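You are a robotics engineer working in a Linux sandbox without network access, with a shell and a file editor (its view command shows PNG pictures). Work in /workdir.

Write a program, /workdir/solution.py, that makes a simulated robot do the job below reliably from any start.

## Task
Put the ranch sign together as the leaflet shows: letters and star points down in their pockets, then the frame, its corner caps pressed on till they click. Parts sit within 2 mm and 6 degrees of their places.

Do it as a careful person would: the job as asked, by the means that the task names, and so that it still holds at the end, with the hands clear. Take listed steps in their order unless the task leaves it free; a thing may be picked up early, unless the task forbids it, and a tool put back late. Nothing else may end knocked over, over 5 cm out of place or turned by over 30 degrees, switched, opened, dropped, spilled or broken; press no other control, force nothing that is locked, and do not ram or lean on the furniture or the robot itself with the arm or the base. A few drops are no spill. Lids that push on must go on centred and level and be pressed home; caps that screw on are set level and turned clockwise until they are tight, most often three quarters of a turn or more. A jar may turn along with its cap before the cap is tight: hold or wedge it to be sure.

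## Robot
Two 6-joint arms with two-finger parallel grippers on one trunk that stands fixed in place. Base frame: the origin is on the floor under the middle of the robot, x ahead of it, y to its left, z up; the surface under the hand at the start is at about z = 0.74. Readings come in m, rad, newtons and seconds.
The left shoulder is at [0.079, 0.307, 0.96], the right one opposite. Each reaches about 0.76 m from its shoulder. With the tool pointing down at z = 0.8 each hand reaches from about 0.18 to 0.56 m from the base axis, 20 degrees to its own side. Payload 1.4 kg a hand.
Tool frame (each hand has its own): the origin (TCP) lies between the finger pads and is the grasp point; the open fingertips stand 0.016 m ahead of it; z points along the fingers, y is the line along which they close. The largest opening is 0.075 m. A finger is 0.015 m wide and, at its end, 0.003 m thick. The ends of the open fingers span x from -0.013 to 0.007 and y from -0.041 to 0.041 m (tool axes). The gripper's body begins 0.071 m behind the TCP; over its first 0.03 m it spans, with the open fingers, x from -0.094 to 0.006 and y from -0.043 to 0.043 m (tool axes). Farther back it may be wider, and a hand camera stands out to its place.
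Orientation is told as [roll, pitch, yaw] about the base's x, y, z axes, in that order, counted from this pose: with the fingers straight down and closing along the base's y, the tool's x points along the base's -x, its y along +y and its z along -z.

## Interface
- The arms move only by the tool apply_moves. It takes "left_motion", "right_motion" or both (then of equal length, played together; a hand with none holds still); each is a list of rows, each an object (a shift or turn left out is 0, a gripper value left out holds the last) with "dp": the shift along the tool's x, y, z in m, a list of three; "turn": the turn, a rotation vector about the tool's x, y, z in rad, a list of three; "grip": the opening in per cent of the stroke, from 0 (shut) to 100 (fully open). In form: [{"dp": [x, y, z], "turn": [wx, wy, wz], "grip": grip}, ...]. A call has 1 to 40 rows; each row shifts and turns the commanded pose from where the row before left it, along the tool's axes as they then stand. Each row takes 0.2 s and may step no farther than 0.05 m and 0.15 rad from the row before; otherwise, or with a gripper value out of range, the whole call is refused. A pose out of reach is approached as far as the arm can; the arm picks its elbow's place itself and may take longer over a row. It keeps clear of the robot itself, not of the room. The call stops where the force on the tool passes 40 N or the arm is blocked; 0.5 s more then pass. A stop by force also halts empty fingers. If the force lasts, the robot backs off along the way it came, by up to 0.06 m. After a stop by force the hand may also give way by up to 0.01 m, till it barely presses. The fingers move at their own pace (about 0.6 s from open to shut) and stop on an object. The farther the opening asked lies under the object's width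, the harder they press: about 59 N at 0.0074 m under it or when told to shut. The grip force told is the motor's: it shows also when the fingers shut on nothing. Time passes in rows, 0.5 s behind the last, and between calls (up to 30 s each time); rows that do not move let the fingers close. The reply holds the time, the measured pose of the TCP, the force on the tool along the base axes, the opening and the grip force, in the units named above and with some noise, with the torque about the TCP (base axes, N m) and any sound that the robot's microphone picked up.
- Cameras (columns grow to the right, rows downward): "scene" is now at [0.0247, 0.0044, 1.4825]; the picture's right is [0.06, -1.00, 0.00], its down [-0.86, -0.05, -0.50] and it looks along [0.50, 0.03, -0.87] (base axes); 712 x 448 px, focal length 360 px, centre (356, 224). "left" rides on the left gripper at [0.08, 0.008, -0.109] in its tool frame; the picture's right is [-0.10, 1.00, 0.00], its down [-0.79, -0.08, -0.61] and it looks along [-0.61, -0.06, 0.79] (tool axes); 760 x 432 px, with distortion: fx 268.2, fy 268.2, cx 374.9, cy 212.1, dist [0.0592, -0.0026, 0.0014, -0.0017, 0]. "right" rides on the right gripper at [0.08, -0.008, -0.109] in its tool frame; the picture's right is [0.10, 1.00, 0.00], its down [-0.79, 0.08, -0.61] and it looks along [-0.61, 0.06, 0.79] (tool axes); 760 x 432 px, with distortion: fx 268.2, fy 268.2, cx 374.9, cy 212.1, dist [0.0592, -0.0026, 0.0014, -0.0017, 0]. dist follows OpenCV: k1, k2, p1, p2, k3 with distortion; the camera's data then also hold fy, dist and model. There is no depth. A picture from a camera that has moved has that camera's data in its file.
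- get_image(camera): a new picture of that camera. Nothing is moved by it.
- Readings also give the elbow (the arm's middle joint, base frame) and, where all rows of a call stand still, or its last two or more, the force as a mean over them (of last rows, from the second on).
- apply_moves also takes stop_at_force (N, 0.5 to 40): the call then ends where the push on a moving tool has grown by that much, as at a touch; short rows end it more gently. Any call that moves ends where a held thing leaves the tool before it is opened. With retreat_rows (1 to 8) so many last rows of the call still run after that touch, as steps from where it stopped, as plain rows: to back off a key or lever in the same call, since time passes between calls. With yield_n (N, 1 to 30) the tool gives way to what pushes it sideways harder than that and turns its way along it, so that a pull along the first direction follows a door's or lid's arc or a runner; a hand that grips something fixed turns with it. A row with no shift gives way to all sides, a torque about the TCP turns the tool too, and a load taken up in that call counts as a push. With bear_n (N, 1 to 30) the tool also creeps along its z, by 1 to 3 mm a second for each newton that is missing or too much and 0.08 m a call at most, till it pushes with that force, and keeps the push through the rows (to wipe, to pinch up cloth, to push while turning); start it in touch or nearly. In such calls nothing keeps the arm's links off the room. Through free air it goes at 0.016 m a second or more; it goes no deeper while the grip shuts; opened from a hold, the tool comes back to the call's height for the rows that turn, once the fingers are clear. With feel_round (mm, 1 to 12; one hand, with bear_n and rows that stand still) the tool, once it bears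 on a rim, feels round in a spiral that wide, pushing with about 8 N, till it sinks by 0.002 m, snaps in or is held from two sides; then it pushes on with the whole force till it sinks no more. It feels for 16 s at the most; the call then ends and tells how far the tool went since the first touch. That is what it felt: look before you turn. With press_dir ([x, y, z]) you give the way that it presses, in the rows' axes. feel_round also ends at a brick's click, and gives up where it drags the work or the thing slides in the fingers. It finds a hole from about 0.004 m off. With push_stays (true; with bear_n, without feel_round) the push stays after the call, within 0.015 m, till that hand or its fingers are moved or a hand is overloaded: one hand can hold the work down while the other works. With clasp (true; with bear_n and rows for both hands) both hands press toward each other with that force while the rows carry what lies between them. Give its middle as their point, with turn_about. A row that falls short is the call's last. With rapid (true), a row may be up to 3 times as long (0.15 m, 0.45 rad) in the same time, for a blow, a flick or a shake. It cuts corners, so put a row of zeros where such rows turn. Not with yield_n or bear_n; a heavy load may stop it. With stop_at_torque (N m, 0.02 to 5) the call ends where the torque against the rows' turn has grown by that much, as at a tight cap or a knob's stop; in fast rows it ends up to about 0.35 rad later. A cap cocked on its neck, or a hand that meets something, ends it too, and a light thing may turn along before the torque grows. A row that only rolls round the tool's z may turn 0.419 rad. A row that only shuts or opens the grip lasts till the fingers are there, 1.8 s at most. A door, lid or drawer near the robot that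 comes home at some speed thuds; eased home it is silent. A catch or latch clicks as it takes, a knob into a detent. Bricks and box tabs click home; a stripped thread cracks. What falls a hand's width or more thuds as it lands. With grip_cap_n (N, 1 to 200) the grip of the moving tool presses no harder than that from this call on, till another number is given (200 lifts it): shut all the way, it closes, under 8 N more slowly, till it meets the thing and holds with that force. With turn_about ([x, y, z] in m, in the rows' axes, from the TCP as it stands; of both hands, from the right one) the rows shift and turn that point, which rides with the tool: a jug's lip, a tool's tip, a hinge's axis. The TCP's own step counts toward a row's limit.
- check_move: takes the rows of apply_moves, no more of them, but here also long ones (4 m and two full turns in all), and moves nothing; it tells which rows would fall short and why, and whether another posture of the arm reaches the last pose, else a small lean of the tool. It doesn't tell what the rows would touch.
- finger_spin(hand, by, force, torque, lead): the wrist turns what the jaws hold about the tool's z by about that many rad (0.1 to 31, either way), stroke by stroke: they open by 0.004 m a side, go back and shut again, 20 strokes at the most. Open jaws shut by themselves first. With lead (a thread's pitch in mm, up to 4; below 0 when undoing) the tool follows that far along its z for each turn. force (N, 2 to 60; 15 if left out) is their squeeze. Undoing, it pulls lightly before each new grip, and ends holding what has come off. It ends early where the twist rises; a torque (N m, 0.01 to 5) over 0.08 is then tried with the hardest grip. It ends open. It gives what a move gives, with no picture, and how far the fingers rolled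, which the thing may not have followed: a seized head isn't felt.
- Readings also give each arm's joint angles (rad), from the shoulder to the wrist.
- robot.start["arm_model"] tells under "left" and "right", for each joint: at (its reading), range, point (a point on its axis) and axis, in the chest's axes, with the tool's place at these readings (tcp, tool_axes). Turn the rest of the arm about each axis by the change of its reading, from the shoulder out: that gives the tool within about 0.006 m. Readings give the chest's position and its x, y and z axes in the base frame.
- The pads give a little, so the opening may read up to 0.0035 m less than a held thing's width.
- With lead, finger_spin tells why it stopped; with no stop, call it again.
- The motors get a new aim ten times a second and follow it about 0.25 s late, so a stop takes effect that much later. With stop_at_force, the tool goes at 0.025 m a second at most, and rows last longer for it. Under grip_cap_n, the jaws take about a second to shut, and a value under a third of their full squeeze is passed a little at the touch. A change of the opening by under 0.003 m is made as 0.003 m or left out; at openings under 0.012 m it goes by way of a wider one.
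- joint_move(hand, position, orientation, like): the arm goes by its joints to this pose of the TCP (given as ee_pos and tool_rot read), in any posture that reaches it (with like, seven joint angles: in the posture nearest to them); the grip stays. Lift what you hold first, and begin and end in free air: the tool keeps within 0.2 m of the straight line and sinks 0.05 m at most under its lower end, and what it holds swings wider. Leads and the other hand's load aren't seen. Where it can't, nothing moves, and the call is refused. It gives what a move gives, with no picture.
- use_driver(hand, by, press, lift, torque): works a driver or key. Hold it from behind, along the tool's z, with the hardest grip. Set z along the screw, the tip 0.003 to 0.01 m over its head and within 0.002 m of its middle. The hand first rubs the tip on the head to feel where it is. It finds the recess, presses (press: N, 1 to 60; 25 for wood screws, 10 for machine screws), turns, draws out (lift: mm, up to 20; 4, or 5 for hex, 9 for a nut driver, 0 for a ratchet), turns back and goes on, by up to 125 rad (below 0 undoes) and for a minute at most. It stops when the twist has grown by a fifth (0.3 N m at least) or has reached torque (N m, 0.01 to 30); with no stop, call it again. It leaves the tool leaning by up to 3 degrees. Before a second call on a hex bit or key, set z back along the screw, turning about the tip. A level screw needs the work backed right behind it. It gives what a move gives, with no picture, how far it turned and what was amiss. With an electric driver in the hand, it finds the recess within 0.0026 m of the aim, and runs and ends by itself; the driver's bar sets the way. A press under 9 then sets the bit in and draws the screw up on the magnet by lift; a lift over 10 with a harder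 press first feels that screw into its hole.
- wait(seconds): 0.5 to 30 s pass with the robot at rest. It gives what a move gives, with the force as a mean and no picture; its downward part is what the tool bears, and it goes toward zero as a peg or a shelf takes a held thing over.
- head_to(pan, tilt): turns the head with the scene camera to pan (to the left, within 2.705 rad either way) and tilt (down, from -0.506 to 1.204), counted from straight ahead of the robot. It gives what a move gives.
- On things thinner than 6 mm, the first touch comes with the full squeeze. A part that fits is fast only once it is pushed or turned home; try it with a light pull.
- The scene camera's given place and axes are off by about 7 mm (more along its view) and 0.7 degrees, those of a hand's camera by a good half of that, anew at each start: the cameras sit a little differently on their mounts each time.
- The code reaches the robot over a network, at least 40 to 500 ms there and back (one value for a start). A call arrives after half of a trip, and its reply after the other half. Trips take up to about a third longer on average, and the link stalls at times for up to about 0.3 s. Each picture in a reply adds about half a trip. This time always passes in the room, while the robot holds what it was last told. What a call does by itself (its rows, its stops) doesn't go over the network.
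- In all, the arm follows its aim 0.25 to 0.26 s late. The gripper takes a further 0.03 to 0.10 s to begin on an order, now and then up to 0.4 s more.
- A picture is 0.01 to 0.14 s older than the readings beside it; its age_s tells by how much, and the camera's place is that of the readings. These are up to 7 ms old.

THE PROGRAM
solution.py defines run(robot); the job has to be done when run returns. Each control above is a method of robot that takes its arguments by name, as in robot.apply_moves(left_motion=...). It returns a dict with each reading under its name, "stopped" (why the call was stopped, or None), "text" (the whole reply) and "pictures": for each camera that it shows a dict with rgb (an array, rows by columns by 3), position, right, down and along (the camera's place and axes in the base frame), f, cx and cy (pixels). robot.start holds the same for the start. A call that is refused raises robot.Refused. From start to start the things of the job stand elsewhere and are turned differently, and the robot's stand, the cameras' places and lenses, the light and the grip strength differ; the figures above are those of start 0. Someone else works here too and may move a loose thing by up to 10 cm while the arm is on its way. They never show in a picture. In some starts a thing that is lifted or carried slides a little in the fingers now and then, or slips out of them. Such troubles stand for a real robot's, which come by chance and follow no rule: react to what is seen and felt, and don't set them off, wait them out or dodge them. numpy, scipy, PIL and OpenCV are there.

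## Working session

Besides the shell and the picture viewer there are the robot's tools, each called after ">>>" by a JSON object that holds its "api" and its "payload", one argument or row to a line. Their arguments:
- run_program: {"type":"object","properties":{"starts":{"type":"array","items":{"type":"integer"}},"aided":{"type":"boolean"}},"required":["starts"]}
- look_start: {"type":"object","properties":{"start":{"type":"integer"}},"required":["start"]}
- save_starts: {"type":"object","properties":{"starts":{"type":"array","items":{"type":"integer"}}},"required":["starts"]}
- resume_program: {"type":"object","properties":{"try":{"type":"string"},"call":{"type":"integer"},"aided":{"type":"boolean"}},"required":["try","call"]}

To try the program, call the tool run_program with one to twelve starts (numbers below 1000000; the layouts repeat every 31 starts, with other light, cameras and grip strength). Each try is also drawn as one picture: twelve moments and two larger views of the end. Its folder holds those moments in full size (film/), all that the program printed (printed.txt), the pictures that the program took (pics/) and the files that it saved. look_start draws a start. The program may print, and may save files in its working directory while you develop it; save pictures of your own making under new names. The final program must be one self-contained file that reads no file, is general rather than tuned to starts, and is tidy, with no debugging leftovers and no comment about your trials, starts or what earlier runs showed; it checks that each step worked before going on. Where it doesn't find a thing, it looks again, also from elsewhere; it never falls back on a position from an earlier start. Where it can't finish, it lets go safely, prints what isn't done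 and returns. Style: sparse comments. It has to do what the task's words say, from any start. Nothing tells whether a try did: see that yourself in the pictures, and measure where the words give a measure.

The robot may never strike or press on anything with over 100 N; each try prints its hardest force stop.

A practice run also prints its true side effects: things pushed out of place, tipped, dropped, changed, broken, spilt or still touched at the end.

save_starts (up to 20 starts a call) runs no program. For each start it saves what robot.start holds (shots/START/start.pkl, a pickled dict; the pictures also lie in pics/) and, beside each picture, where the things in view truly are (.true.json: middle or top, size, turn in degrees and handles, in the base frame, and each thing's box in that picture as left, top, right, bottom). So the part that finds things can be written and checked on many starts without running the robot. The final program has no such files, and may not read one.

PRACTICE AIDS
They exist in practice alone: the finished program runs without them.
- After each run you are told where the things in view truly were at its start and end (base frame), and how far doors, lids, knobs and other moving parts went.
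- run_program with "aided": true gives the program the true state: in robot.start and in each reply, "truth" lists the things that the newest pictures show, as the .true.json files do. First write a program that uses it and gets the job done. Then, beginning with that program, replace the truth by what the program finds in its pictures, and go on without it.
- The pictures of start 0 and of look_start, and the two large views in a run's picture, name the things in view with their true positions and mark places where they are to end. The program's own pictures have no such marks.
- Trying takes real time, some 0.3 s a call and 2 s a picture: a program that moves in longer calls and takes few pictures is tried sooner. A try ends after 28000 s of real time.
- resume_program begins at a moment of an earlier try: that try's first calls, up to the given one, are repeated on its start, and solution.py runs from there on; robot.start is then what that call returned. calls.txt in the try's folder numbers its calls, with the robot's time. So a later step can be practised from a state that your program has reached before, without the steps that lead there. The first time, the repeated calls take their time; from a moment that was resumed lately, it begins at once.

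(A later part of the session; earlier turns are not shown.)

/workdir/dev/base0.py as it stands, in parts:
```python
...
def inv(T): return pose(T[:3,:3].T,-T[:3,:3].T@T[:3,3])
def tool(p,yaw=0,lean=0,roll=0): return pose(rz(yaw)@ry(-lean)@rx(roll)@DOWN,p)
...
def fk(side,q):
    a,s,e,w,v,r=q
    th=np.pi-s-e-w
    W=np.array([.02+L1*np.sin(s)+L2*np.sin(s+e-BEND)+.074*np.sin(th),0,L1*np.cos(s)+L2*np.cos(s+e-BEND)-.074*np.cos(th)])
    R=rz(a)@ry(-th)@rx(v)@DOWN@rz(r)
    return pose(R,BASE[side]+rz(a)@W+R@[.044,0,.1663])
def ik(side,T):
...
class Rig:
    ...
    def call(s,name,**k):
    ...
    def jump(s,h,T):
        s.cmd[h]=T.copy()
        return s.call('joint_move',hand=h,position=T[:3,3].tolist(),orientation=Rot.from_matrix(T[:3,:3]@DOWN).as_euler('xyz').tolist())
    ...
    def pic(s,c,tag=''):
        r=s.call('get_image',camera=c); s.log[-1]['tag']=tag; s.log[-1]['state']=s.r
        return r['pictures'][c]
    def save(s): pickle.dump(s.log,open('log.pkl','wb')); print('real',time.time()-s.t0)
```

View /workdir/start0/pics/000_scene.png

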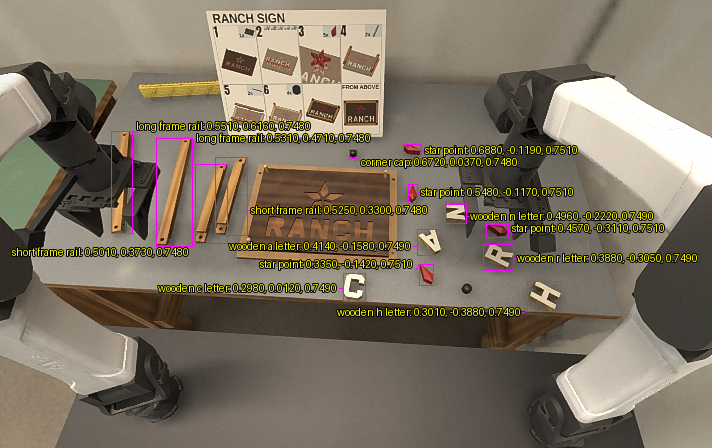

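```bash
cd /workdir; cat dev/m2.py; ls shots/0 shots/0/pics; cat shots/0/pics/*scene*.true.json | head -60; ls runs/006_start0/pics | head -100
```

```text
from common import *
import base0
POCK=dict(
R=[(-125.7,-82.7),(-114.3,-82.5),(-114.3,-62.7),(-107,-62.7),(-98,-82.5),(-85.3,-82.3),(-94.5,-60.5),(-87,-53.5),(-87,-37.5),(-94,-30),(-125.7,-30.3)],
A=[(-75.5,-82),(-63.5,-82),(-60.7,-72.5),(-46.5,-72.5),(-43.7,-82),(-32,-82),(-46.5,-29.3),(-61.3,-29.5)],
N=[(-23,-81.7),(-11.3,-81.7),(-11,-54),(-9,-54),(6.5,-81.5),(18,-81.5),(18,-29),(6.3,-29),(6.3,-57.5),(4.5,-57.5),(-10,-29.3),(-23,-29.3)],
C=[(28.5,-73),(36,-81),(61,-81),(69.5,-73),(69.3,-62.3),(58,-62.3),(58,-69.7),(40,-69.7),(39.7,-40),(57.7,-40),(57.7,-47),(69,-47),(69,-36.5),(61,-28.3),(36,-28.5),(28.3,-36.5)],
H=[(80,-80.5),(91.7,-80.5),(91.5,-60.3),(109,-60),(109.3,-80.3),(121,-80.3),(120.3,-27.8),(109,-27.8),(109,-48.5),(91.2,-48.7),(91,-28),(79.7,-28)])
fix=lambda P:(np.array(P)+(3.2,1.6))@rz(-.008)[:2,:2].T
PK=[fix(P) for P in POCK.values()]
K=np.array([(0,4.5),(11,19),(0,54),(-11,19)])
PK+=[K@rz(k*72*DEG)[:2,:2].T+(0,29) for k in range(5)]
sizes=np.cumsum([0]+[len(p) for p in PK])
def board(x):
    pk=[x[:2*sizes[-1]].reshape(-1,2)[a:b] for a,b in zip(sizes,sizes[1:])]
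    depth,thick,bx,by0,by1,pt,px,py,pr,ph,pc,ptop,hy=x[2*sizes[-1]:]
    s=Shape()
    s.prism([(-bx,-by0),(bx,-by0),(bx,by1),(-bx,by1)],-thick-pt,-thick,(205,150,90),(120,80,40),0)
    s.face([s.ring(box(140,95),-depth)],(160,100,55),2)
    s.prism(box(160,hy),-thick,0,(105,72,52),(40,22,12),3,pk,-depth)
    for u,v in box(px,py): s.lathe([(pr,0),(pr,ph-pc),(ptop,ph)],(130,100,55),(235,195,135),5,(u,v))
    return s
x0=np.r_[np.vstack(PK).ravel(),3.5,8,175,132,132,6,149,103,4,24,1.5,3,114]
def gmask(v):
    m=np.zeros((v.h,v.w),'u1'); g=v.even
    d=((g.max(2)-g.min(2))<14)&(g.max(2)<125)
    d=cv2.morphologyEx(d.astype('u1'),cv2.MORPH_OPEN,np.ones((3,3)))
    n,l=cv2.connectedComponents(d); m=(l==l[420,380]).astype('u1')
    return cv2.dilate(m,np.ones((9,9)))>0
if __name__=='__main__':
    B=board(x0).done(); out=[]; t=[]
    for run,yb,xb in(('005_start0',.105,.487),('006_start0',.105,.487),('006_start4',.05,.385)):
      P=pics(run)
      for i,p in P.items():
        if p['tag']!='board' or (run=='005_start0' and i>47): continue
        v=View(p); W=flat(xb,yb,.755,-np.pi/2); hid=gmask(v); best=None
        Tt=inv(v.told)@base0.reading(p['state'],p['cam']); F=Tt@shift(-.044,0,-.2)
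        t0=time.time()
        for pitch in (0,-.05,.05):
          for roll in (0,-.04,.04):
            F1=F@to_pose([0,0,0,roll,pitch,0]); T=F1@inv(F)@inv(v.told)@W
            f=v.fit([(B,T)],[0],F1,spread(8,8,6,2,2,2),(24,10,3,2),hidden=hid); f.T=f.T@inv(F1)@T
            if best is None or f.share>best.share: best=f
            if best.share>.55: break
          if best.share>.55: break
        print(run,i,round(best.share,2),best.count,to_vec(inv(W)@v.told@best.T)*[1e3,1e3,1e3,57,57,57],round(time.time()-t0,2))
        if best.share>.5: out.append((run,i,best.T))
    pickle.dump(out,open('dev/bposes.pkl','wb'))
shots/0:
pics
start.pkl

shots/0/pics:
000_left.json
000_left.png
000_left.true.json
000_right.json
000_right.png
000_right.true.json
000_scene.json
000_scene.png
000_scene.true.json
{"time_s": 0.0, "things": [{"name": "wooden r letter", "centre": [0.388, -0.305, 0.749], "size": [0.04, 0.052, 0.018], "yaw": -28.0, "tilt": 0, "foot_top_z": [0.74, 0.758], "box": [483, 244, 513, 270]}, {"name": "wooden a letter", "centre": [0.414, -0.158, 0.749], "size": [0.042, 0.052, 0.018], "yaw": 118.0, "tilt": 0, "foot_top_z": [0.74, 0.758], "box": [417, 229, 441, 255]}, {"name": "wooden n letter", "centre": [0.496, -0.222, 0.749], "size": [0.04, 0.052, 0.018], "yaw": 176.0, "tilt": 0, "foot_top_z": [0.74, 0.758], "box": [445, 204, 466, 223]}, {"name": "wooden c letter", "centre": [0.298, 0.012, 0.749], "size": [0.04, 0.052, 0.018], "yaw": -97.0, "tilt": 0, "foot_top_z": [0.74, 0.758], "box": [343, 273, 365, 301]}, {"name": "wooden h letter", "centre": [0.301, -0.388, 0.749], "size": [0.04, 0.052, 0.018], "yaw": 150.0, "tilt": 0, "foot_top_z": [0.74, 0.758], "box": [527, 281, 561, 311]}, {"name": "star point", "centre": [0.457, -0.311, 0.751], "size": [0.022, 0.046, 0.023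], "yaw": -25.0, "tilt": 0, "foot_top_z": [0.74, 0.763], "box": [486, 224, 508, 237]}, {"name": "star point", "centre": [0.548, -0.117, 0.751], "size": [0.022, 0.046, 0.023], "yaw": -91.0, "tilt": 0, "foot_top_z": [0.74, 0.763], "box": [408, 184, 417, 203]}, {"name": "star point", "centre": [0.667, -0.356, 0.751], "size": [0.022, 0.046, 0.023], "yaw": 26.0, "tilt": 0, "foot_top_z": [0.74, 0.763]}, {"name": "star point", "centre": [0.335, -0.142, 0.751], "size": [0.022, 0.046, 0.023], "yaw": -59.0, "tilt": 0, "foot_top_z": [0.74, 0.763], "box": [419, 264, 433, 285]}, {"name": "star point", "centre": [0.688, -0.119, 0.751], "size": [0.022, 0.046, 0.023], "yaw": 162.0, "tilt": 0, "foot_top_z": [0.74, 0.763], "box": [403, 144, 421, 155]}, {"name": "short frame rail", "centre": [0.525, 0.33, 0.748], "size": [0.228, 0.022, 0.016], "yaw": 180.0, "tilt": 0, "foot_top_z": [0.74, 0.756], "box": [215, 157, 247, 235]}, {"name": "long frame rail", "centre": [0.531, 0.471, 0.748], "size": [0.32, 0.022, 0.016], "yaw": 7.0, "tilt": 0, "foot_top_z": [0.74, 0.756], "box": [156, 138, 192, 246]}, {"name": "short frame rail", "centre": [0.501, 0.373, 0.748], "size": [0.228, 0.022, 0.016], "yaw": 1.0, "tilt": 0, "foot_top_z": [0.74, 0.756], "box": [195, 164, 227, 243]}, {"name": "long frame rail", "centre": [0.551, 0.616, 0.748], "size": [0.32, 0.022, 0.016], "yaw": -162.0, "tilt": 0, "foot_top_z": [0.74, 0.756], "box": [111, 131, 132, 233]}, {"name": "corner cap", "centre": [0.672, 0.037, 0.748], "size": [0.02, 0.02, 0.016], "yaw": 157.0, "tilt": 0, "foot_top_z": [0.74, 0.756], "box": [349, 149, 357, 158]}, {"name": "corner cap", "centre": [0.493, -0.39, 0.748], "size": [0.02, 0.02, 0.016], "yaw": 66.0, "tilt": 0, "foot_top_z": [0.74, 0.756]}]}000_left.json
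000_left.png
000_right.json
000_right.png
000_scene.json
000_scene.png
004_scene.json
004_scene.png
007_right.json
007_right.png
010_right.json
010_right.png
012_right.json
012_right.png
015_right.json
015_right.png
018_right.json
018_right.png
020_right.json
020_right.png
023_right.json
023_right.png
025_right.json
025_right.png
028_right.json
028_right.png
030_right.json
030_right.png
033_right.json
033_right.png
035_right.json
035_right.png
038_right.json
038_right.png
041_right.json
041_right.png
043_right.json
043_right.png
046_right.json
046_right.png
048_right.json
048_right.png
051_right.json
051_right.png
053_right.json
053_right.png
056_right.json
056_right.png
058_right.json
058_right.png
061_right.json
061_right.png
063_right.json
063_right.png
066_right.json
066_right.png
070_right.json
070_right.png
072_right.json
072_right.png
074_right.json
074_right.png
077_right.json
077_right.png
079_right.json
079_right.png
082_right.json
082_right.png
084_right.json
084_right.png
086_right.json
086_right.png
089_right.json
089_right.png
091_right.json
091_right.png
094_right.json
094_right.png
097_right.json
097_right.png
099_right.json
099_right.png
102_right.json
102_right.png
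104_right.json
104_right.png
```

```bash
cd /workdir; cat > solution.py <<'EOF'
import sys; sys.path.insert(0,'/workdir/dev')
from base0 import *
def run(robot):
    g=Rig(robot)
    try: job(g)
    finally: g.save()
def qrows(g,h,Q):
    rows=[]
    for q in Q:
        T=fk(h,q); d=inv(g.cmd[h])@T; g.cmd[h]=T
        rows.append(dict(dp=d[:3,3].tolist(),turn=Rot.from_matrix(d[:3,:3]).as_rotvec().tolist()))
    return rows
def job(g):
    g.jump('left',tool([.2,.5,.95],0.9)); g.jump('right',tool([.26,-.38,.95],-.3))
    g.call('head_to',pan=0.,tilt=.95); g.pic('scene','survey')
    TL,TR=tool([.45,.25,.84],0.,0.1),tool([.55,-.2,.84],0.3,0.5)
    g.jump('left',TL); g.jump('right',TR)
    q0={'left':ik('left',TL),'right':ik('right',TR)}
    def go(offs,tag):
        g.call('apply_moves',**{h+'_motion':qrows(g,h,[q0[h]+o*np.array([1,1,-1,1,1,1]) for o in offs]) for h in q0}); g.log[-1]['tag']=tag
    def wait(t): g.call('wait',seconds=t); g.log[-1]['tag']='wait'
    for t in(.5,1,2,4): wait(t)
    for o in list(np.arange(1,9)*.005)+list(.04-np.arange(1,15)*.005): go([o],'step')
    for t in(.5,1,2,4,8): wait(t)
    for sg in(1,-1):
        go([.05*sg],'big'); wait(.5)
        go([-.04*sg,-.04*sg,.03*sg,.03*sg,-.024*sg,-.024*sg,.02*sg,.02*sg,-.016*sg,-.016*sg,.012*sg,.012*sg,-.008*sg,-.008*sg,0],'dither'); wait(.5); wait(2)
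        go([.05*sg],'big'); wait(.5)
        go([0],'back'); wait(.5); wait(2)
        go([.05*sg],'big'); wait(.5)
        go(list(np.linspace(.05*sg,0,11)[1:]),'slow'); wait(.5); wait(2)
EOF
python - <<'EOF'
import pickle
L=pickle.load(open('/workdir/runs/006_start0/log.pkl','rb'))
r=L[5]['reply']; print({k:v for k,v in r.items() if k not in('pictures','truth')})
p=[l for l in L if l['name']=='get_image'][3]['reply']['pictures']['right']; print({k:v for k,v in p.items() if k!='rgb'})
EOF
```

```text
{'stopped': None, 'text': "clock: 7.2\nleft_ee_pos: [0.2007, 0.5021, 0.949]\nleft_tool_rot: [0.005, 0.005, 0.892]\nleft_contact_force: [1.0, 1.3, -0.1]\nleft_wrist_torque: [0.04, 0.02, -0.02]\nleft_gripper_width: 0.075\nleft_grip_force: 0.1\nleft_joint angles: [-0.949, 0.08, 0.0, 1.866, 1.199, 1.576, -0.056]\nleft_elbow: [0.0842, 0.3341, 1.2231]\nright_ee_pos: [0.4157, -0.3022, 0.804]\nright_tool_rot: [0.0, 0.004, -0.004]\nright_contact_force: [-3.9, -0.1, 0.5]\nright_wrist_torque: [-0.02, 0.0, 0.04]\nright_gripper_width: 0.075\nright_grip_force: 0.1\nright_joint angles: [-0.005, 0.658, 0.0, 1.67, 0.815, 1.571, -0.002]\nright_elbow: [0.2422, -0.3011, 1.1689]\nright joints allow a turn about the tool's z of: [2.094, -2.094]\nchest position: [0.0001, 0.0, 0.96]\nchest axes: [[1.0, 0.0, 0.0], [0.0, 1.0, 0.0], [0.0, 0.0, 1.0]]\nhead pan, tilt: [0.0, 0.951]", 'clock': 7.2, 'left_ee_pos': [0.2007, 0.5021, 0.949], 'left_tool_rot': [0.005, 0.005, 0.892], 'left_contact_force': [1.0, 1.3, -0.1], 'left_wrist_torque': [0.04, 0.02, -0.02], 'left_gripper_width': 0.075, 'left_grip_force': 0.1, 'left_joint angles': [-0.949, 0.08, 0.0, 1.866, 1.199, 1.576, -0.056], 'left_elbow': [0.0842, 0.3341, 1.2231], 'right_ee_pos': [0.4157, -0.3022, 0.804], 'right_tool_rot': [0.0, 0.004, -0.004], 'right_contact_force':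 [-3.9, -0.1, 0.5], 'right_wrist_torque': [-0.02, 0.0, 0.04], 'right_gripper_width': 0.075, 'right_grip_force': 0.1, 'right_joint angles': [-0.005, 0.658, 0.0, 1.67, 0.815, 1.571, -0.002], 'right_elbow': [0.2422, -0.3011, 1.1689], "right joints allow a turn about the tool's z of": [2.094, -2.094], 'chest position': [0.0001, 0.0, 0.96], 'chest axes': [[1.0, 0.0, 0.0], [0.0, 1.0, 0.0], [0.0, 0.0, 1.0]], 'head pan, tilt': [0.0, 0.951]}
{'position': array([ 0.3709, -0.2765,  0.9109]), 'right': array([0.9345, 0.3559, 0.0037]), 'down': array([ 0.2784, -0.7375,  0.6152]), 'along': array([ 0.2217, -0.5739, -0.7883]), 'f': 268.2, 'cx': 374.9, 'cy': 212.1, 'fy': 268.2, 'dist': array([ 0.0592, -0.0026,  0.0014, -0.0017,  0.    ]), 'model': 'radial', 'age_s': 0.033}
```

>>> {"api": "run_program", "payload": {
  "starts": [7,11,17,19,12,26,2,6]
}}

```text
start 7: the program crashed; ended at 55 s after 38 calls; force stops 0; side effects: none; picture: runs/007_start7/film.png
truly, at the start (base frame, m): wooden r letter middle [0.413, -0.292, 0.749], turned 48.0 degrees; wooden a letter middle [0.439, -0.409, 0.749], turned 34.0 degrees; wooden n letter middle [0.361, -0.05, 0.749], turned -119.0 degrees; wooden c letter middle [0.357, 0.044, 0.749], turned -167.0 degrees; wooden h letter middle [0.688, -0.403, 0.749], turned 134.0 degrees; star point middle [0.765, -0.179, 0.751], turned -49.0 degrees; star point middle [0.617, -0.119, 0.751], turned -107.0 degrees; star point middle [0.558, -0.291, 0.751], turned -22.0 degrees; star point middle [0.482, -0.139, 0.751], turned -11.0 degrees; star point middle [0.421, -0.18, 0.751], turned -130.0 degrees; short frame rail middle [0.595, 0.332, 0.748], turned -4.0 degrees; long frame rail middle [0.582, 0.448, 0.748],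 turned -3.0 degrees; short frame rail middle [0.488, 0.4, 0.748], turned 1.0 degrees; long frame rail middle [0.675, 0.596, 0.748], turned -40.0 degrees; corner cap middle [0.627, -0.354, 0.748], turned -20.0 degrees; corner cap middle [0.641, -0.205, 0.748], turned 15.0 degrees
truly, at the end (base frame, m): wooden r letter middle [0.413, -0.292, 0.749], turned 48.0 degrees; wooden a letter middle [0.439, -0.409, 0.749], turned 34.0 degrees; wooden n letter middle [0.361, -0.05, 0.749], turned -119.0 degrees; wooden c letter middle [0.357, 0.044, 0.749], turned -167.0 degrees; wooden h letter middle [0.688, -0.403, 0.749], turned 134.0 degrees; star point middle [0.765, -0.179, 0.751], turned -49.0 degrees; star point middle [0.617, -0.119, 0.751], turned -107.0 degrees; star point middle [0.558, -0.291, 0.751], turned -22.0 degrees; star point middle [0.482, -0.139, 0.751], turned -11.0 degrees; star point middle [0.421, -0.18, 0.751], turned -130.0 degrees; short frame rail middle [0.595, 0.332, 0.748], turned -4.0 degrees; long frame rail middle [0.582, 0.448, 0.748], turned -3.0 degrees; short frame rail middle [0.488, 0.4, 0.748], turned 1.0 degrees; long frame rail middle [0.675, 0.596, 0.748], turned -40.0 degrees; corner cap middle [0.627, -0.354, 0.748], turned -20.0 degrees; corner cap middle [0.641, -0.205, 0.748], turned 15.0 degrees
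real 38.29792237281799
Traceback (most recent call last):
  File "solution.py", line 5, in run
    try: job(g)
         ~~~^^^
  File "solution.py", line 26, in job
    go([.05*sg],'big'); wait(.5)
    ~~^^^^^^^^^^^^^^^^
  File "solution.py", line 20, in go
    g.call('apply_moves',**{h+'_motion':qrows(g,h,[q0[h]+o*np.array([1,1,-1,1,1,1]) for o in offs]) for h in q0}); g.log[-1]['tag']=tag
    ~~~~~~^^^^^^^^^^^^^^^^^^^^^^^^^^^^^^^^^^^^^^^^^^^^^^^^^^^^^^^^^^^^^^^^^^^^^^^^^^^^^^^^^^^^^^^^^^^^^^^^^^^^^^^
  File "/workdir/dev/base0.py", line 36, in call
    r=getattr(s.robot,name)(**k)
Refused: row 1 steps farther than a row can; nothing moved

start 11: the program crashed; ended at 53 s after 38 calls; force stops 0; side effects: none; picture: runs/007_start11/film.png
truly, at the start (base frame, m): wooden r letter middle [0.546, -0.386, 0.749], turned -33.0 degrees; wooden a letter middle [0.588, -0.223, 0.749], turned 168.0 degrees; wooden n letter middle [0.473, -0.147, 0.749], turned -78.0 degrees; wooden c letter middle [0.307, 0.016, 0.749], turned -134.0 degrees; wooden h letter middle [0.423, -0.311, 0.749], turned -6.0 degrees; star point middle [0.311, -0.151, 0.751], turned 157.0 degrees; star point middle [0.419, -0.38, 0.751], turned 144.0 degrees; star point middle [0.789, -0.166, 0.751], turned 101.0 degrees; star point middle [0.345, -0.261, 0.751], turned 131.0 degrees; star point middle [0.631, -0.294, 0.751], turned -135.0 degrees; short frame rail middle [0.5, 0.322, 0.748], turned -7.0 degrees; long frame rail middle [0.563, 0.598, 0.748], turned -11.0 degrees; short frame rail middle [0.55, 0.411, 0.748], turned -176.0 degrees; long frame rail middle [0.601, 0.5, 0.748], turned -3.0 degrees; corner cap middle [0.359, -0.142, 0.748], turned 74.0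 degrees; corner cap middle [0.564, -0.143, 0.748], turned 17.0 degrees
truly, at the end (base frame, m): wooden r letter middle [0.546, -0.386, 0.749], turned -33.0 degrees; wooden a letter middle [0.588, -0.223, 0.749], turned 168.0 degrees; wooden n letter middle [0.473, -0.147, 0.749], turned -78.0 degrees; wooden c letter middle [0.307, 0.016, 0.749], turned -134.0 degrees; wooden h letter middle [0.423, -0.311, 0.749], turned -6.0 degrees; star point middle [0.311, -0.151, 0.751], turned 157.0 degrees; star point middle [0.419, -0.38, 0.751], turned 144.0 degrees; star point middle [0.789, -0.166, 0.751], turned 101.0 degrees; star point middle [0.345, -0.261, 0.751], turned 131.0 degrees; star point middle [0.631, -0.294, 0.751], turned -135.0 degrees; short frame rail middle [0.5, 0.322, 0.748], turned -7.0 degrees; long frame rail middle [0.563, 0.598, 0.748], turned -11.0 degrees; short frame rail middle [0.55, 0.411, 0.748], turned -176.0 degrees; long frame rail middle [0.601, 0.5, 0.748], turned -3.0 degrees; corner cap middle [0.359, -0.142, 0.748], turned 74.0 degrees; corner cap middle [0.564, -0.143, 0.748], turned 17.0 degrees
real 37.289599657058716
Traceback (most recent call last):
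  File "solution.py", line 5, in run
    try: job(g)
         ~~~^^^
  File "solution.py", line 26, in job
    go([.05*sg],'big'); wait(.5)
    ~~^^^^^^^^^^^^^^^^
  File "solution.py", line 20, in go
    g.call('apply_moves',**{h+'_motion':qrows(g,h,[q0[h]+o*np.array([1,1,-1,1,1,1]) for o in offs]) for h in q0}); g.log[-1]['tag']=tag
    ~~~~~~^^^^^^^^^^^^^^^^^^^^^^^^^^^^^^^^^^^^^^^^^^^^^^^^^^^^^^^^^^^^^^^^^^^^^^^^^^^^^^^^^^^^^^^^^^^^^^^^^^^^^^^
  File "/workdir/dev/base0.py", line 36, in call
    r=getattr(s.robot,name)(**k)
Refused: row 1 steps farther than a row can; nothing moved

start 17: the program crashed; ended at 59 s after 38 calls; force stops 0; side effects: none; picture: runs/007_start17/film.png
truly, at the start (base frame, m): wooden r letter middle [0.413, -0.201, 0.749], turned -149.0 degrees; wooden a letter middle [0.524, -0.052, 0.749], turned -113.0 degrees; wooden n letter middle [0.314, -0.131, 0.749], turned 165.0 degrees; wooden c letter middle [0.306, 0.011, 0.749], turned 98.0 degrees; wooden h letter middle [0.565, -0.198, 0.749], turned -77.0 degrees; star point middle [0.43, -0.119, 0.751], turned 177.0 degrees; star point middle [0.381, -0.295, 0.751], turned -139.0 degrees; star point middle [0.31, -0.066, 0.751], turned -70.0 degrees; star point middle [0.376, -0.076, 0.751], turned -8.0 degrees; star point middle [0.725, 0.011, 0.751], turned -114.0 degrees; short frame rail middle [0.492, 0.476, 0.748], turned -175.0 degrees; long frame rail middle [0.555, 0.539, 0.748], turned -177.0 degrees; short frame rail middle [0.464, 0.704, 0.748], turned 24.0 degrees; long frame rail middle [0.492, 0.596, 0.748], turned 3.0 degrees; corner cap middle [0.594, -0.04, 0.748], turned 39.0 degrees; corner cap middle [0.562, -0.309, 0.748], turned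 82.0 degrees
truly, at the end (base frame, m): wooden r letter middle [0.413, -0.201, 0.749], turned -149.0 degrees; wooden a letter middle [0.524, -0.052, 0.749], turned -113.0 degrees; wooden n letter middle [0.314, -0.131, 0.749], turned 165.0 degrees; wooden c letter middle [0.306, 0.011, 0.749], turned 98.0 degrees; wooden h letter middle [0.565, -0.198, 0.749], turned -77.0 degrees; star point middle [0.43, -0.119, 0.751], turned 177.0 degrees; star point middle [0.381, -0.295, 0.751], turned -139.0 degrees; star point middle [0.31, -0.066, 0.751], turned -70.0 degrees; star point middle [0.376, -0.076, 0.751], turned -8.0 degrees; star point middle [0.725, 0.011, 0.751], turned -114.0 degrees; short frame rail middle [0.492, 0.476, 0.748], turned -175.0 degrees; long frame rail middle [0.555, 0.539, 0.748], turned -177.0 degrees; short frame rail middle [0.464, 0.704, 0.748], turned 24.0 degrees; long frame rail middle [0.492, 0.596, 0.748], turned 3.0 degrees; corner cap middle [0.594, -0.04, 0.748], turned 39.0 degrees; corner cap middle [0.562, -0.309, 0.748], turned 82.0 degrees
real 40.3491690158844
Traceback (most recent call last):
  File "solution.py", line 5, in run
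    try: job(g)
         ~~~^^^
  File "solution.py", line 26, in job
    go([.05*sg],'big'); wait(.5)
    ~~^^^^^^^^^^^^^^^^
  File "solution.py", line 20, in go
    g.call('apply_moves',**{h+'_motion':qrows(g,h,[q0[h]+o*np.array([1,1,-1,1,1,1]) for o in offs]) for h in q0}); g.log[-1]['tag']=tag
    ~~~~~~^^^^^^^^^^^^^^^^^^^^^^^^^^^^^^^^^^^^^^^^^^^^^^^^^^^^^^^^^^^^^^^^^^^^^^^^^^^^^^^^^^^^^^^^^^^^^^^^^^^^^^^
  File "/workdir/dev/base0.py", line 36, in call
    r=getattr(s.robot,name)(**k)
Refused: row 1 steps farther than a row can; nothing moved

start 19: the program crashed; ended at 59 s after 38 calls; force stops 0; side effects: none; picture: runs/007_start19/film.png
truly, at the start (base frame, m): wooden r letter middle [0.59, -0.415, 0.749], turned 103.0 degrees; wooden a letter middle [0.32, 0.049, 0.749], turned -20.0 degrees; wooden n letter middle [0.702, -0.354, 0.749], turned -173.0 degrees; wooden c letter middle [0.36, -0.239, 0.749], turned 168.0 degrees; wooden h letter middle [0.363, -0.323, 0.749], turned 145.0 degrees; star point middle [0.367, -0.422, 0.751], turned 29.0 degrees; star point middle [0.468, -0.246, 0.751], turned 94.0 degrees; star point middle [0.487, -0.526, 0.751], turned -82.0 degrees; star point middle [0.784, -0.192, 0.751], turned 7.0 degrees; star point middle [0.664, -0.483, 0.751], turned -84.0 degrees; short frame rail middle [0.422, 0.257, 0.748], turned -12.0 degrees; long frame rail middle [0.527, 0.361, 0.748], turned 0.0 degrees; short frame rail middle [0.6, 0.48, 0.748], turned -175.0 degrees; long frame rail middle [0.451, 0.409, 0.748], turned -1.0 degrees; corner cap middle [0.551, -0.234, 0.748], turned -173.0 degrees; corner cap middle [0.744, -0.286, 0.748], turned 175.0 degrees
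truly, at the end (base frame, m): wooden r letter middle [0.59, -0.415, 0.749], turned 103.0 degrees; wooden a letter middle [0.32, 0.049, 0.749], turned -20.0 degrees; wooden n letter middle [0.702, -0.354, 0.749], turned -173.0 degrees; wooden c letter middle [0.36, -0.239, 0.749], turned 168.0 degrees; wooden h letter middle [0.363, -0.323, 0.749], turned 145.0 degrees; star point middle [0.367, -0.422, 0.751], turned 29.0 degrees; star point middle [0.468, -0.246, 0.751], turned 94.0 degrees; star point middle [0.487, -0.526, 0.751], turned -82.0 degrees; star point middle [0.784, -0.192, 0.751], turned 7.0 degrees; star point middle [0.664, -0.483, 0.751], turned -84.0 degrees; short frame rail middle [0.422, 0.257, 0.748], turned -12.0 degrees; long frame rail middle [0.527, 0.361, 0.748], turned 0.0 degrees; short frame rail middle [0.6, 0.48, 0.748], turned -175.0 degrees; long frame rail middle [0.451, 0.409, 0.748], turned -1.0 degrees; corner cap middle [0.551, -0.234, 0.748], turned -173.0 degrees; corner cap middle [0.744, -0.286, 0.748], turned 175.0 degrees
real 41.838597774505615
Traceback (most recent call last):
  File "solution.py", line 5, in run
    try: job(g)
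         ~~~^^^
  File "solution.py", line 26, in job
    go([.05*sg],'big'); wait(.5)
    ~~^^^^^^^^^^^^^^^^
  File "solution.py", line 20, in go
    g.call('apply_moves',**{h+'_motion':qrows(g,h,[q0[h]+o*np.array([1,1,-1,1,1,1]) for o in offs]) for h in q0}); g.log[-1]['tag']=tag
    ~~~~~~^^^^^^^^^^^^^^^^^^^^^^^^^^^^^^^^^^^^^^^^^^^^^^^^^^^^^^^^^^^^^^^^^^^^^^^^^^^^^^^^^^^^^^^^^^^^^^^^^^^^^^^
  File "/workdir/dev/base0.py", line 36, in call
    r=getattr(s.robot,name)(**k)
Refused: row 1 steps farther than a row can; nothing moved

start 12: the program crashed; ended at 55 s after 38 calls; force stops 0; side effects: none; picture: runs/007_start12/film.png
truly, at the start (base frame, m): wooden r letter middle [0.305, -0.273, 0.749], turned -92.0 degrees; wooden a letter middle [0.338, -0.484, 0.749], turned 158.0 degrees; wooden n letter middle [0.462, -0.192, 0.749], turned -87.0 degrees; wooden c letter middle [0.346, -0.188, 0.749], turned -102.0 degrees; wooden h letter middle [0.301, -0.35, 0.749], turned 72.0 degrees; star point middle [0.268, -0.185, 0.751], turned 10.0 degrees; star point middle [0.212, -0.16, 0.751], turned -117.0 degrees; star point middle [0.425, -0.295, 0.751], turned 27.0 degrees; star point middle [0.537, -0.143, 0.751], turned -5.0 degrees; star point middle [0.585, -0.398, 0.751], turned -2.0 degrees; short frame rail middle [0.231, 0.169, 0.748], turned -98.0 degrees; long frame rail middle [0.375, 0.393, 0.748], turned 1.0 degrees; short frame rail middle [0.478, 0.325, 0.748], turned 14.0 degrees; long frame rail middle [0.43, 0.461, 0.748], turned 6.0 degrees; corner cap middle [0.673, -0.258, 0.748], turned 166.0 degrees; corner cap middle [0.191, -0.278, 0.748], turned 161.0 degrees
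truly, at the end (base frame, m): wooden r letter middle [0.305, -0.273, 0.749], turned -92.0 degrees; wooden a letter middle [0.338, -0.484, 0.749], turned 158.0 degrees; wooden n letter middle [0.462, -0.192, 0.749], turned -87.0 degrees; wooden c letter middle [0.346, -0.188, 0.749], turned -102.0 degrees; wooden h letter middle [0.301, -0.35, 0.749], turned 72.0 degrees; star point middle [0.268, -0.185, 0.751], turned 10.0 degrees; star point middle [0.212, -0.16, 0.751], turned -117.0 degrees; star point middle [0.425, -0.295, 0.751], turned 27.0 degrees; star point middle [0.537, -0.143, 0.751], turned -5.0 degrees; star point middle [0.585, -0.398, 0.751], turned -2.0 degrees; short frame rail middle [0.231, 0.169, 0.748], turned -98.0 degrees; long frame rail middle [0.375, 0.393, 0.748], turned 1.0 degrees; short frame rail middle [0.478, 0.325, 0.748], turned 14.0 degrees; long frame rail middle [0.43, 0.461, 0.748], turned 6.0 degrees; corner cap middle [0.673, -0.258, 0.748], turned 166.0 degrees; corner cap middle [0.191, -0.278, 0.748], turned 161.0 degrees
real 37.27738118171692
Traceback (most recent call last):
  File "solution.py", line 5, in run
    try: job(g)
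         ~~~^^^
  File "solution.py", line 26, in job
    go([.05*sg],'big'); wait(.5)
    ~~^^^^^^^^^^^^^^^^
  File "solution.py", line 20, in go
    g.call('apply_moves',**{h+'_motion':qrows(g,h,[q0[h]+o*np.array([1,1,-1,1,1,1]) for o in offs]) for h in q0}); g.log[-1]['tag']=tag
    ~~~~~~^^^^^^^^^^^^^^^^^^^^^^^^^^^^^^^^^^^^^^^^^^^^^^^^^^^^^^^^^^^^^^^^^^^^^^^^^^^^^^^^^^^^^^^^^^^^^^^^^^^^^^^
  File "/workdir/dev/base0.py", line 36, in call
    r=getattr(s.robot,name)(**k)
Refused: row 1 steps farther than a row can; nothing moved

start 26: the program crashed; ended at 56 s after 38 calls; force stops 0; side effects: none; picture: runs/007_start26/film.png
truly, at the start (base frame, m): wooden r letter middle [0.432, -0.242, 0.749], turned 78.0 degrees; wooden a letter middle [0.565, -0.239, 0.749], turned -103.0 degrees; wooden n letter middle [0.559, -0.363, 0.749], turned 28.0 degrees; wooden c letter middle [0.318, 0.014, 0.749], turned -167.0 degrees; wooden h letter middle [0.349, -0.244, 0.749], turned -167.0 degrees; star point middle [0.752, -0.36, 0.751], turned 71.0 degrees; star point middle [0.312, -0.102, 0.751], turned -73.0 degrees; star point middle [0.464, -0.319, 0.751], turned 153.0 degrees; star point middle [0.325, -0.165, 0.751], turned 7.0 degrees; star point middle [0.366, -0.36, 0.751], turned -45.0 degrees; short frame rail middle [0.317, 0.216, 0.748], turned -90.0 degrees; long frame rail middle [0.486, 0.585, 0.748], turned -7.0 degrees; short frame rail middle [0.425, 0.403, 0.748], turned 176.0 degrees; long frame rail middle [0.49, 0.516, 0.748], turned 4.0 degrees; corner cap middle [0.702, -0.2, 0.748], turned 145.0 degrees; corner cap middle [0.522, -0.137, 0.748], turned -1.0 degrees
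truly, at the end (base frame, m): wooden r letter middle [0.432, -0.242, 0.749], turned 78.0 degrees; wooden a letter middle [0.565, -0.239, 0.749], turned -103.0 degrees; wooden n letter middle [0.559, -0.363, 0.749], turned 28.0 degrees; wooden c letter middle [0.318, 0.014, 0.749], turned -167.0 degrees; wooden h letter middle [0.349, -0.244, 0.749], turned -167.0 degrees; star point middle [0.752, -0.36, 0.751], turned 71.0 degrees; star point middle [0.312, -0.102, 0.751], turned -73.0 degrees; star point middle [0.464, -0.319, 0.751], turned 153.0 degrees; star point middle [0.325, -0.165, 0.751], turned 7.0 degrees; star point middle [0.366, -0.36, 0.751], turned -45.0 degrees; short frame rail middle [0.317, 0.216, 0.748], turned -90.0 degrees; long frame rail middle [0.486, 0.585, 0.748], turned -7.0 degrees; short frame rail middle [0.425, 0.403, 0.748], turned 176.0 degrees; long frame rail middle [0.49, 0.516, 0.748], turned 4.0 degrees; corner cap middle [0.702, -0.2, 0.748], turned 145.0 degrees; corner cap middle [0.522, -0.137, 0.748], turned -1.0 degrees
real 40.78858757019043
Traceback (most recent call last):
  File "solution.py", line 5, in run
    try: job(g)
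         ~~~^^^
  File "solution.py", line 26, in job
    go([.05*sg],'big'); wait(.5)
    ~~^^^^^^^^^^^^^^^^
  File "solution.py", line 20, in go
    g.call('apply_moves',**{h+'_motion':qrows(g,h,[q0[h]+o*np.array([1,1,-1,1,1,1]) for o in offs]) for h in q0}); g.log[-1]['tag']=tag
    ~~~~~~^^^^^^^^^^^^^^^^^^^^^^^^^^^^^^^^^^^^^^^^^^^^^^^^^^^^^^^^^^^^^^^^^^^^^^^^^^^^^^^^^^^^^^^^^^^^^^^^^^^^^^^
  File "/workdir/dev/base0.py", line 36, in call
    r=getattr(s.robot,name)(**k)
Refused: row 1 steps farther than a row can; nothing moved

start 2: the program crashed; ended at 52 s after 38 calls; force stops 0; side effects: none; picture: runs/007_start2/film.png
truly, at the start (base frame, m): wooden r letter middle [0.509, -0.17, 0.749], turned 137.0 degrees; wooden a letter middle [0.562, -0.321, 0.749], turned -78.0 degrees; wooden n letter middle [0.344, -0.28, 0.749], turned 177.0 degrees; wooden c letter middle [0.337, -0.372, 0.749], turned 179.0 degrees; wooden h letter middle [0.46, -0.279, 0.749], turned -9.0 degrees; star point middle [0.41, -0.393, 0.751], turned -5.0 degrees; star point middle [0.611, -0.21, 0.751], turned -172.0 degrees; star point middle [0.275, -0.101, 0.751], turned 150.0 degrees; star point middle [0.273, -0.168, 0.751], turned 79.0 degrees; star point middle [0.762, -0.216, 0.751], turned 23.0 degrees; short frame rail middle [0.363, 0.282, 0.748], turned 6.0 degrees; long frame rail middle [0.441, 0.403, 0.748], turned -179.0 degrees; short frame rail middle [0.395, 0.35, 0.748], turned 5.0 degrees; long frame rail middle [0.476, 0.505, 0.748], turned 12.0 degrees; corner cap middle [0.544, -0.393, 0.748], turned 42.0 degrees; corner cap middle [0.336, -0.169, 0.748], turned 61.0 degrees
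truly, at the end (base frame, m): wooden r letter middle [0.509, -0.17, 0.749], turned 137.0 degrees; wooden a letter middle [0.562, -0.321, 0.749], turned -78.0 degrees; wooden n letter middle [0.344, -0.28, 0.749], turned 177.0 degrees; wooden c letter middle [0.337, -0.372, 0.749], turned 179.0 degrees; wooden h letter middle [0.46, -0.279, 0.749], turned -9.0 degrees; star point middle [0.41, -0.393, 0.751], turned -5.0 degrees; star point middle [0.611, -0.21, 0.751], turned -172.0 degrees; star point middle [0.275, -0.101, 0.751], turned 150.0 degrees; star point middle [0.273, -0.168, 0.751], turned 79.0 degrees; star point middle [0.762, -0.216, 0.751], turned 23.0 degrees; short frame rail middle [0.363, 0.282, 0.748], turned 6.0 degrees; long frame rail middle [0.441, 0.403, 0.748], turned -179.0 degrees; short frame rail middle [0.395, 0.35, 0.748], turned 5.0 degrees; long frame rail middle [0.476, 0.505, 0.748], turned 12.0 degrees; corner cap middle [0.544, -0.393, 0.748], turned 42.0 degrees; corner cap middle [0.336, -0.169, 0.748], turned 61.0 degrees
real 39.370096921920776
Traceback (most recent call last):
  File "solution.py", line 5, in run
    try: job(g)
         ~~~^^^
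  File "solution.py", line 26, in job
    go([.05*sg],'big'); wait(.5)
    ~~^^^^^^^^^^^^^^^^
  File "solution.py", line 20, in go
    g.call('apply_moves',**{h+'_motion':qrows(g,h,[q0[h]+o*np.array([1,1,-1,1,1,1]) for o in offs]) for h in q0}); g.log[-1]['tag']=tag
    ~~~~~~^^^^^^^^^^^^^^^^^^^^^^^^^^^^^^^^^^^^^^^^^^^^^^^^^^^^^^^^^^^^^^^^^^^^^^^^^^^^^^^^^^^^^^^^^^^^^^^^^^^^^^^
  File "/workdir/dev/base0.py", line 36, in call
    r=getattr(s.robot,name)(**k)
Refused: row 1 steps farther than a row can; nothing moved

start 6: the program crashed; ended at 60 s after 38 calls; force stops 0; side effects: none; picture: runs/007_start6/film.png
truly, at the start (base frame, m): wooden r letter middle [0.764, -0.339, 0.749], turned 171.0 degrees; wooden a letter middle [0.696, -0.471, 0.749], turned -40.0 degrees; wooden n letter middle [0.357, -0.235, 0.749], turned 37.0 degrees; wooden c letter middle [0.317, -0.12, 0.749], turned 143.0 degrees; wooden h letter middle [0.563, -0.22, 0.749], turned 25.0 degrees; star point middle [0.439, -0.376, 0.751], turned 103.0 degrees; star point middle [0.572, -0.33, 0.751], turned 101.0 degrees; star point middle [0.579, -0.418, 0.751], turned -141.0 degrees; star point middle [0.296, -0.388, 0.751], turned -116.0 degrees; star point middle [0.401, -0.445, 0.751], turned 4.0 degrees; short frame rail middle [0.396, 0.239, 0.748], turned -174.0 degrees; long frame rail middle [0.474, 0.346, 0.748], turned 3.0 degrees; short frame rail middle [0.47, 0.293, 0.748], turned 1.0 degrees; long frame rail middle [0.531, 0.45, 0.748], turned -165.0 degrees; corner cap middle [0.642, -0.106, 0.748], turned -143.0 degrees; corner cap middle [0.696, -0.212, 0.748], turned -67.0 degrees
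truly, at the end (base frame, m): wooden r letter middle [0.764, -0.339, 0.749], turned 171.0 degrees; wooden a letter middle [0.696, -0.471, 0.749], turned -40.0 degrees; wooden n letter middle [0.357, -0.235, 0.749], turned 37.0 degrees; wooden c letter middle [0.317, -0.12, 0.749], turned 143.0 degrees; wooden h letter middle [0.563, -0.22, 0.749], turned 25.0 degrees; star point middle [0.439, -0.376, 0.751], turned 103.0 degrees; star point middle [0.572, -0.33, 0.751], turned 101.0 degrees; star point middle [0.579, -0.418, 0.751], turned -141.0 degrees; star point middle [0.296, -0.388, 0.751], turned -116.0 degrees; star point middle [0.401, -0.445, 0.751], turned 4.0 degrees; short frame rail middle [0.396, 0.239, 0.748], turned -174.0 degrees; long frame rail middle [0.474, 0.346, 0.748], turned 3.0 degrees; short frame rail middle [0.47, 0.293, 0.748], turned 1.0 degrees; long frame rail middle [0.531, 0.45, 0.748], turned -165.0 degrees; corner cap middle [0.642, -0.106, 0.748], turned -143.0 degrees; corner cap middle [0.696, -0.212, 0.748], turned -67.0 degrees
real 40.64060139656067
Traceback (most recent call last):
  File "solution.py", line 5, in run
    try: job(g)
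         ~~~^^^
  File "solution.py", line 26, in job
    go([.05*sg],'big'); wait(.5)
    ~~^^^^^^^^^^^^^^^^
  File "solution.py", line 20, in go
    g.call('apply_moves',**{h+'_motion':qrows(g,h,[q0[h]+o*np.array([1,1,-1,1,1,1]) for o in offs]) for h in q0}); g.log[-1]['tag']=tag
    ~~~~~~^^^^^^^^^^^^^^^^^^^^^^^^^^^^^^^^^^^^^^^^^^^^^^^^^^^^^^^^^^^^^^^^^^^^^^^^^^^^^^^^^^^^^^^^^^^^^^^^^^^^^^^
  File "/workdir/dev/base0.py", line 36, in call
    r=getattr(s.robot,name)(**k)
Refused: row 1 steps farther than a row can; nothing moved
```

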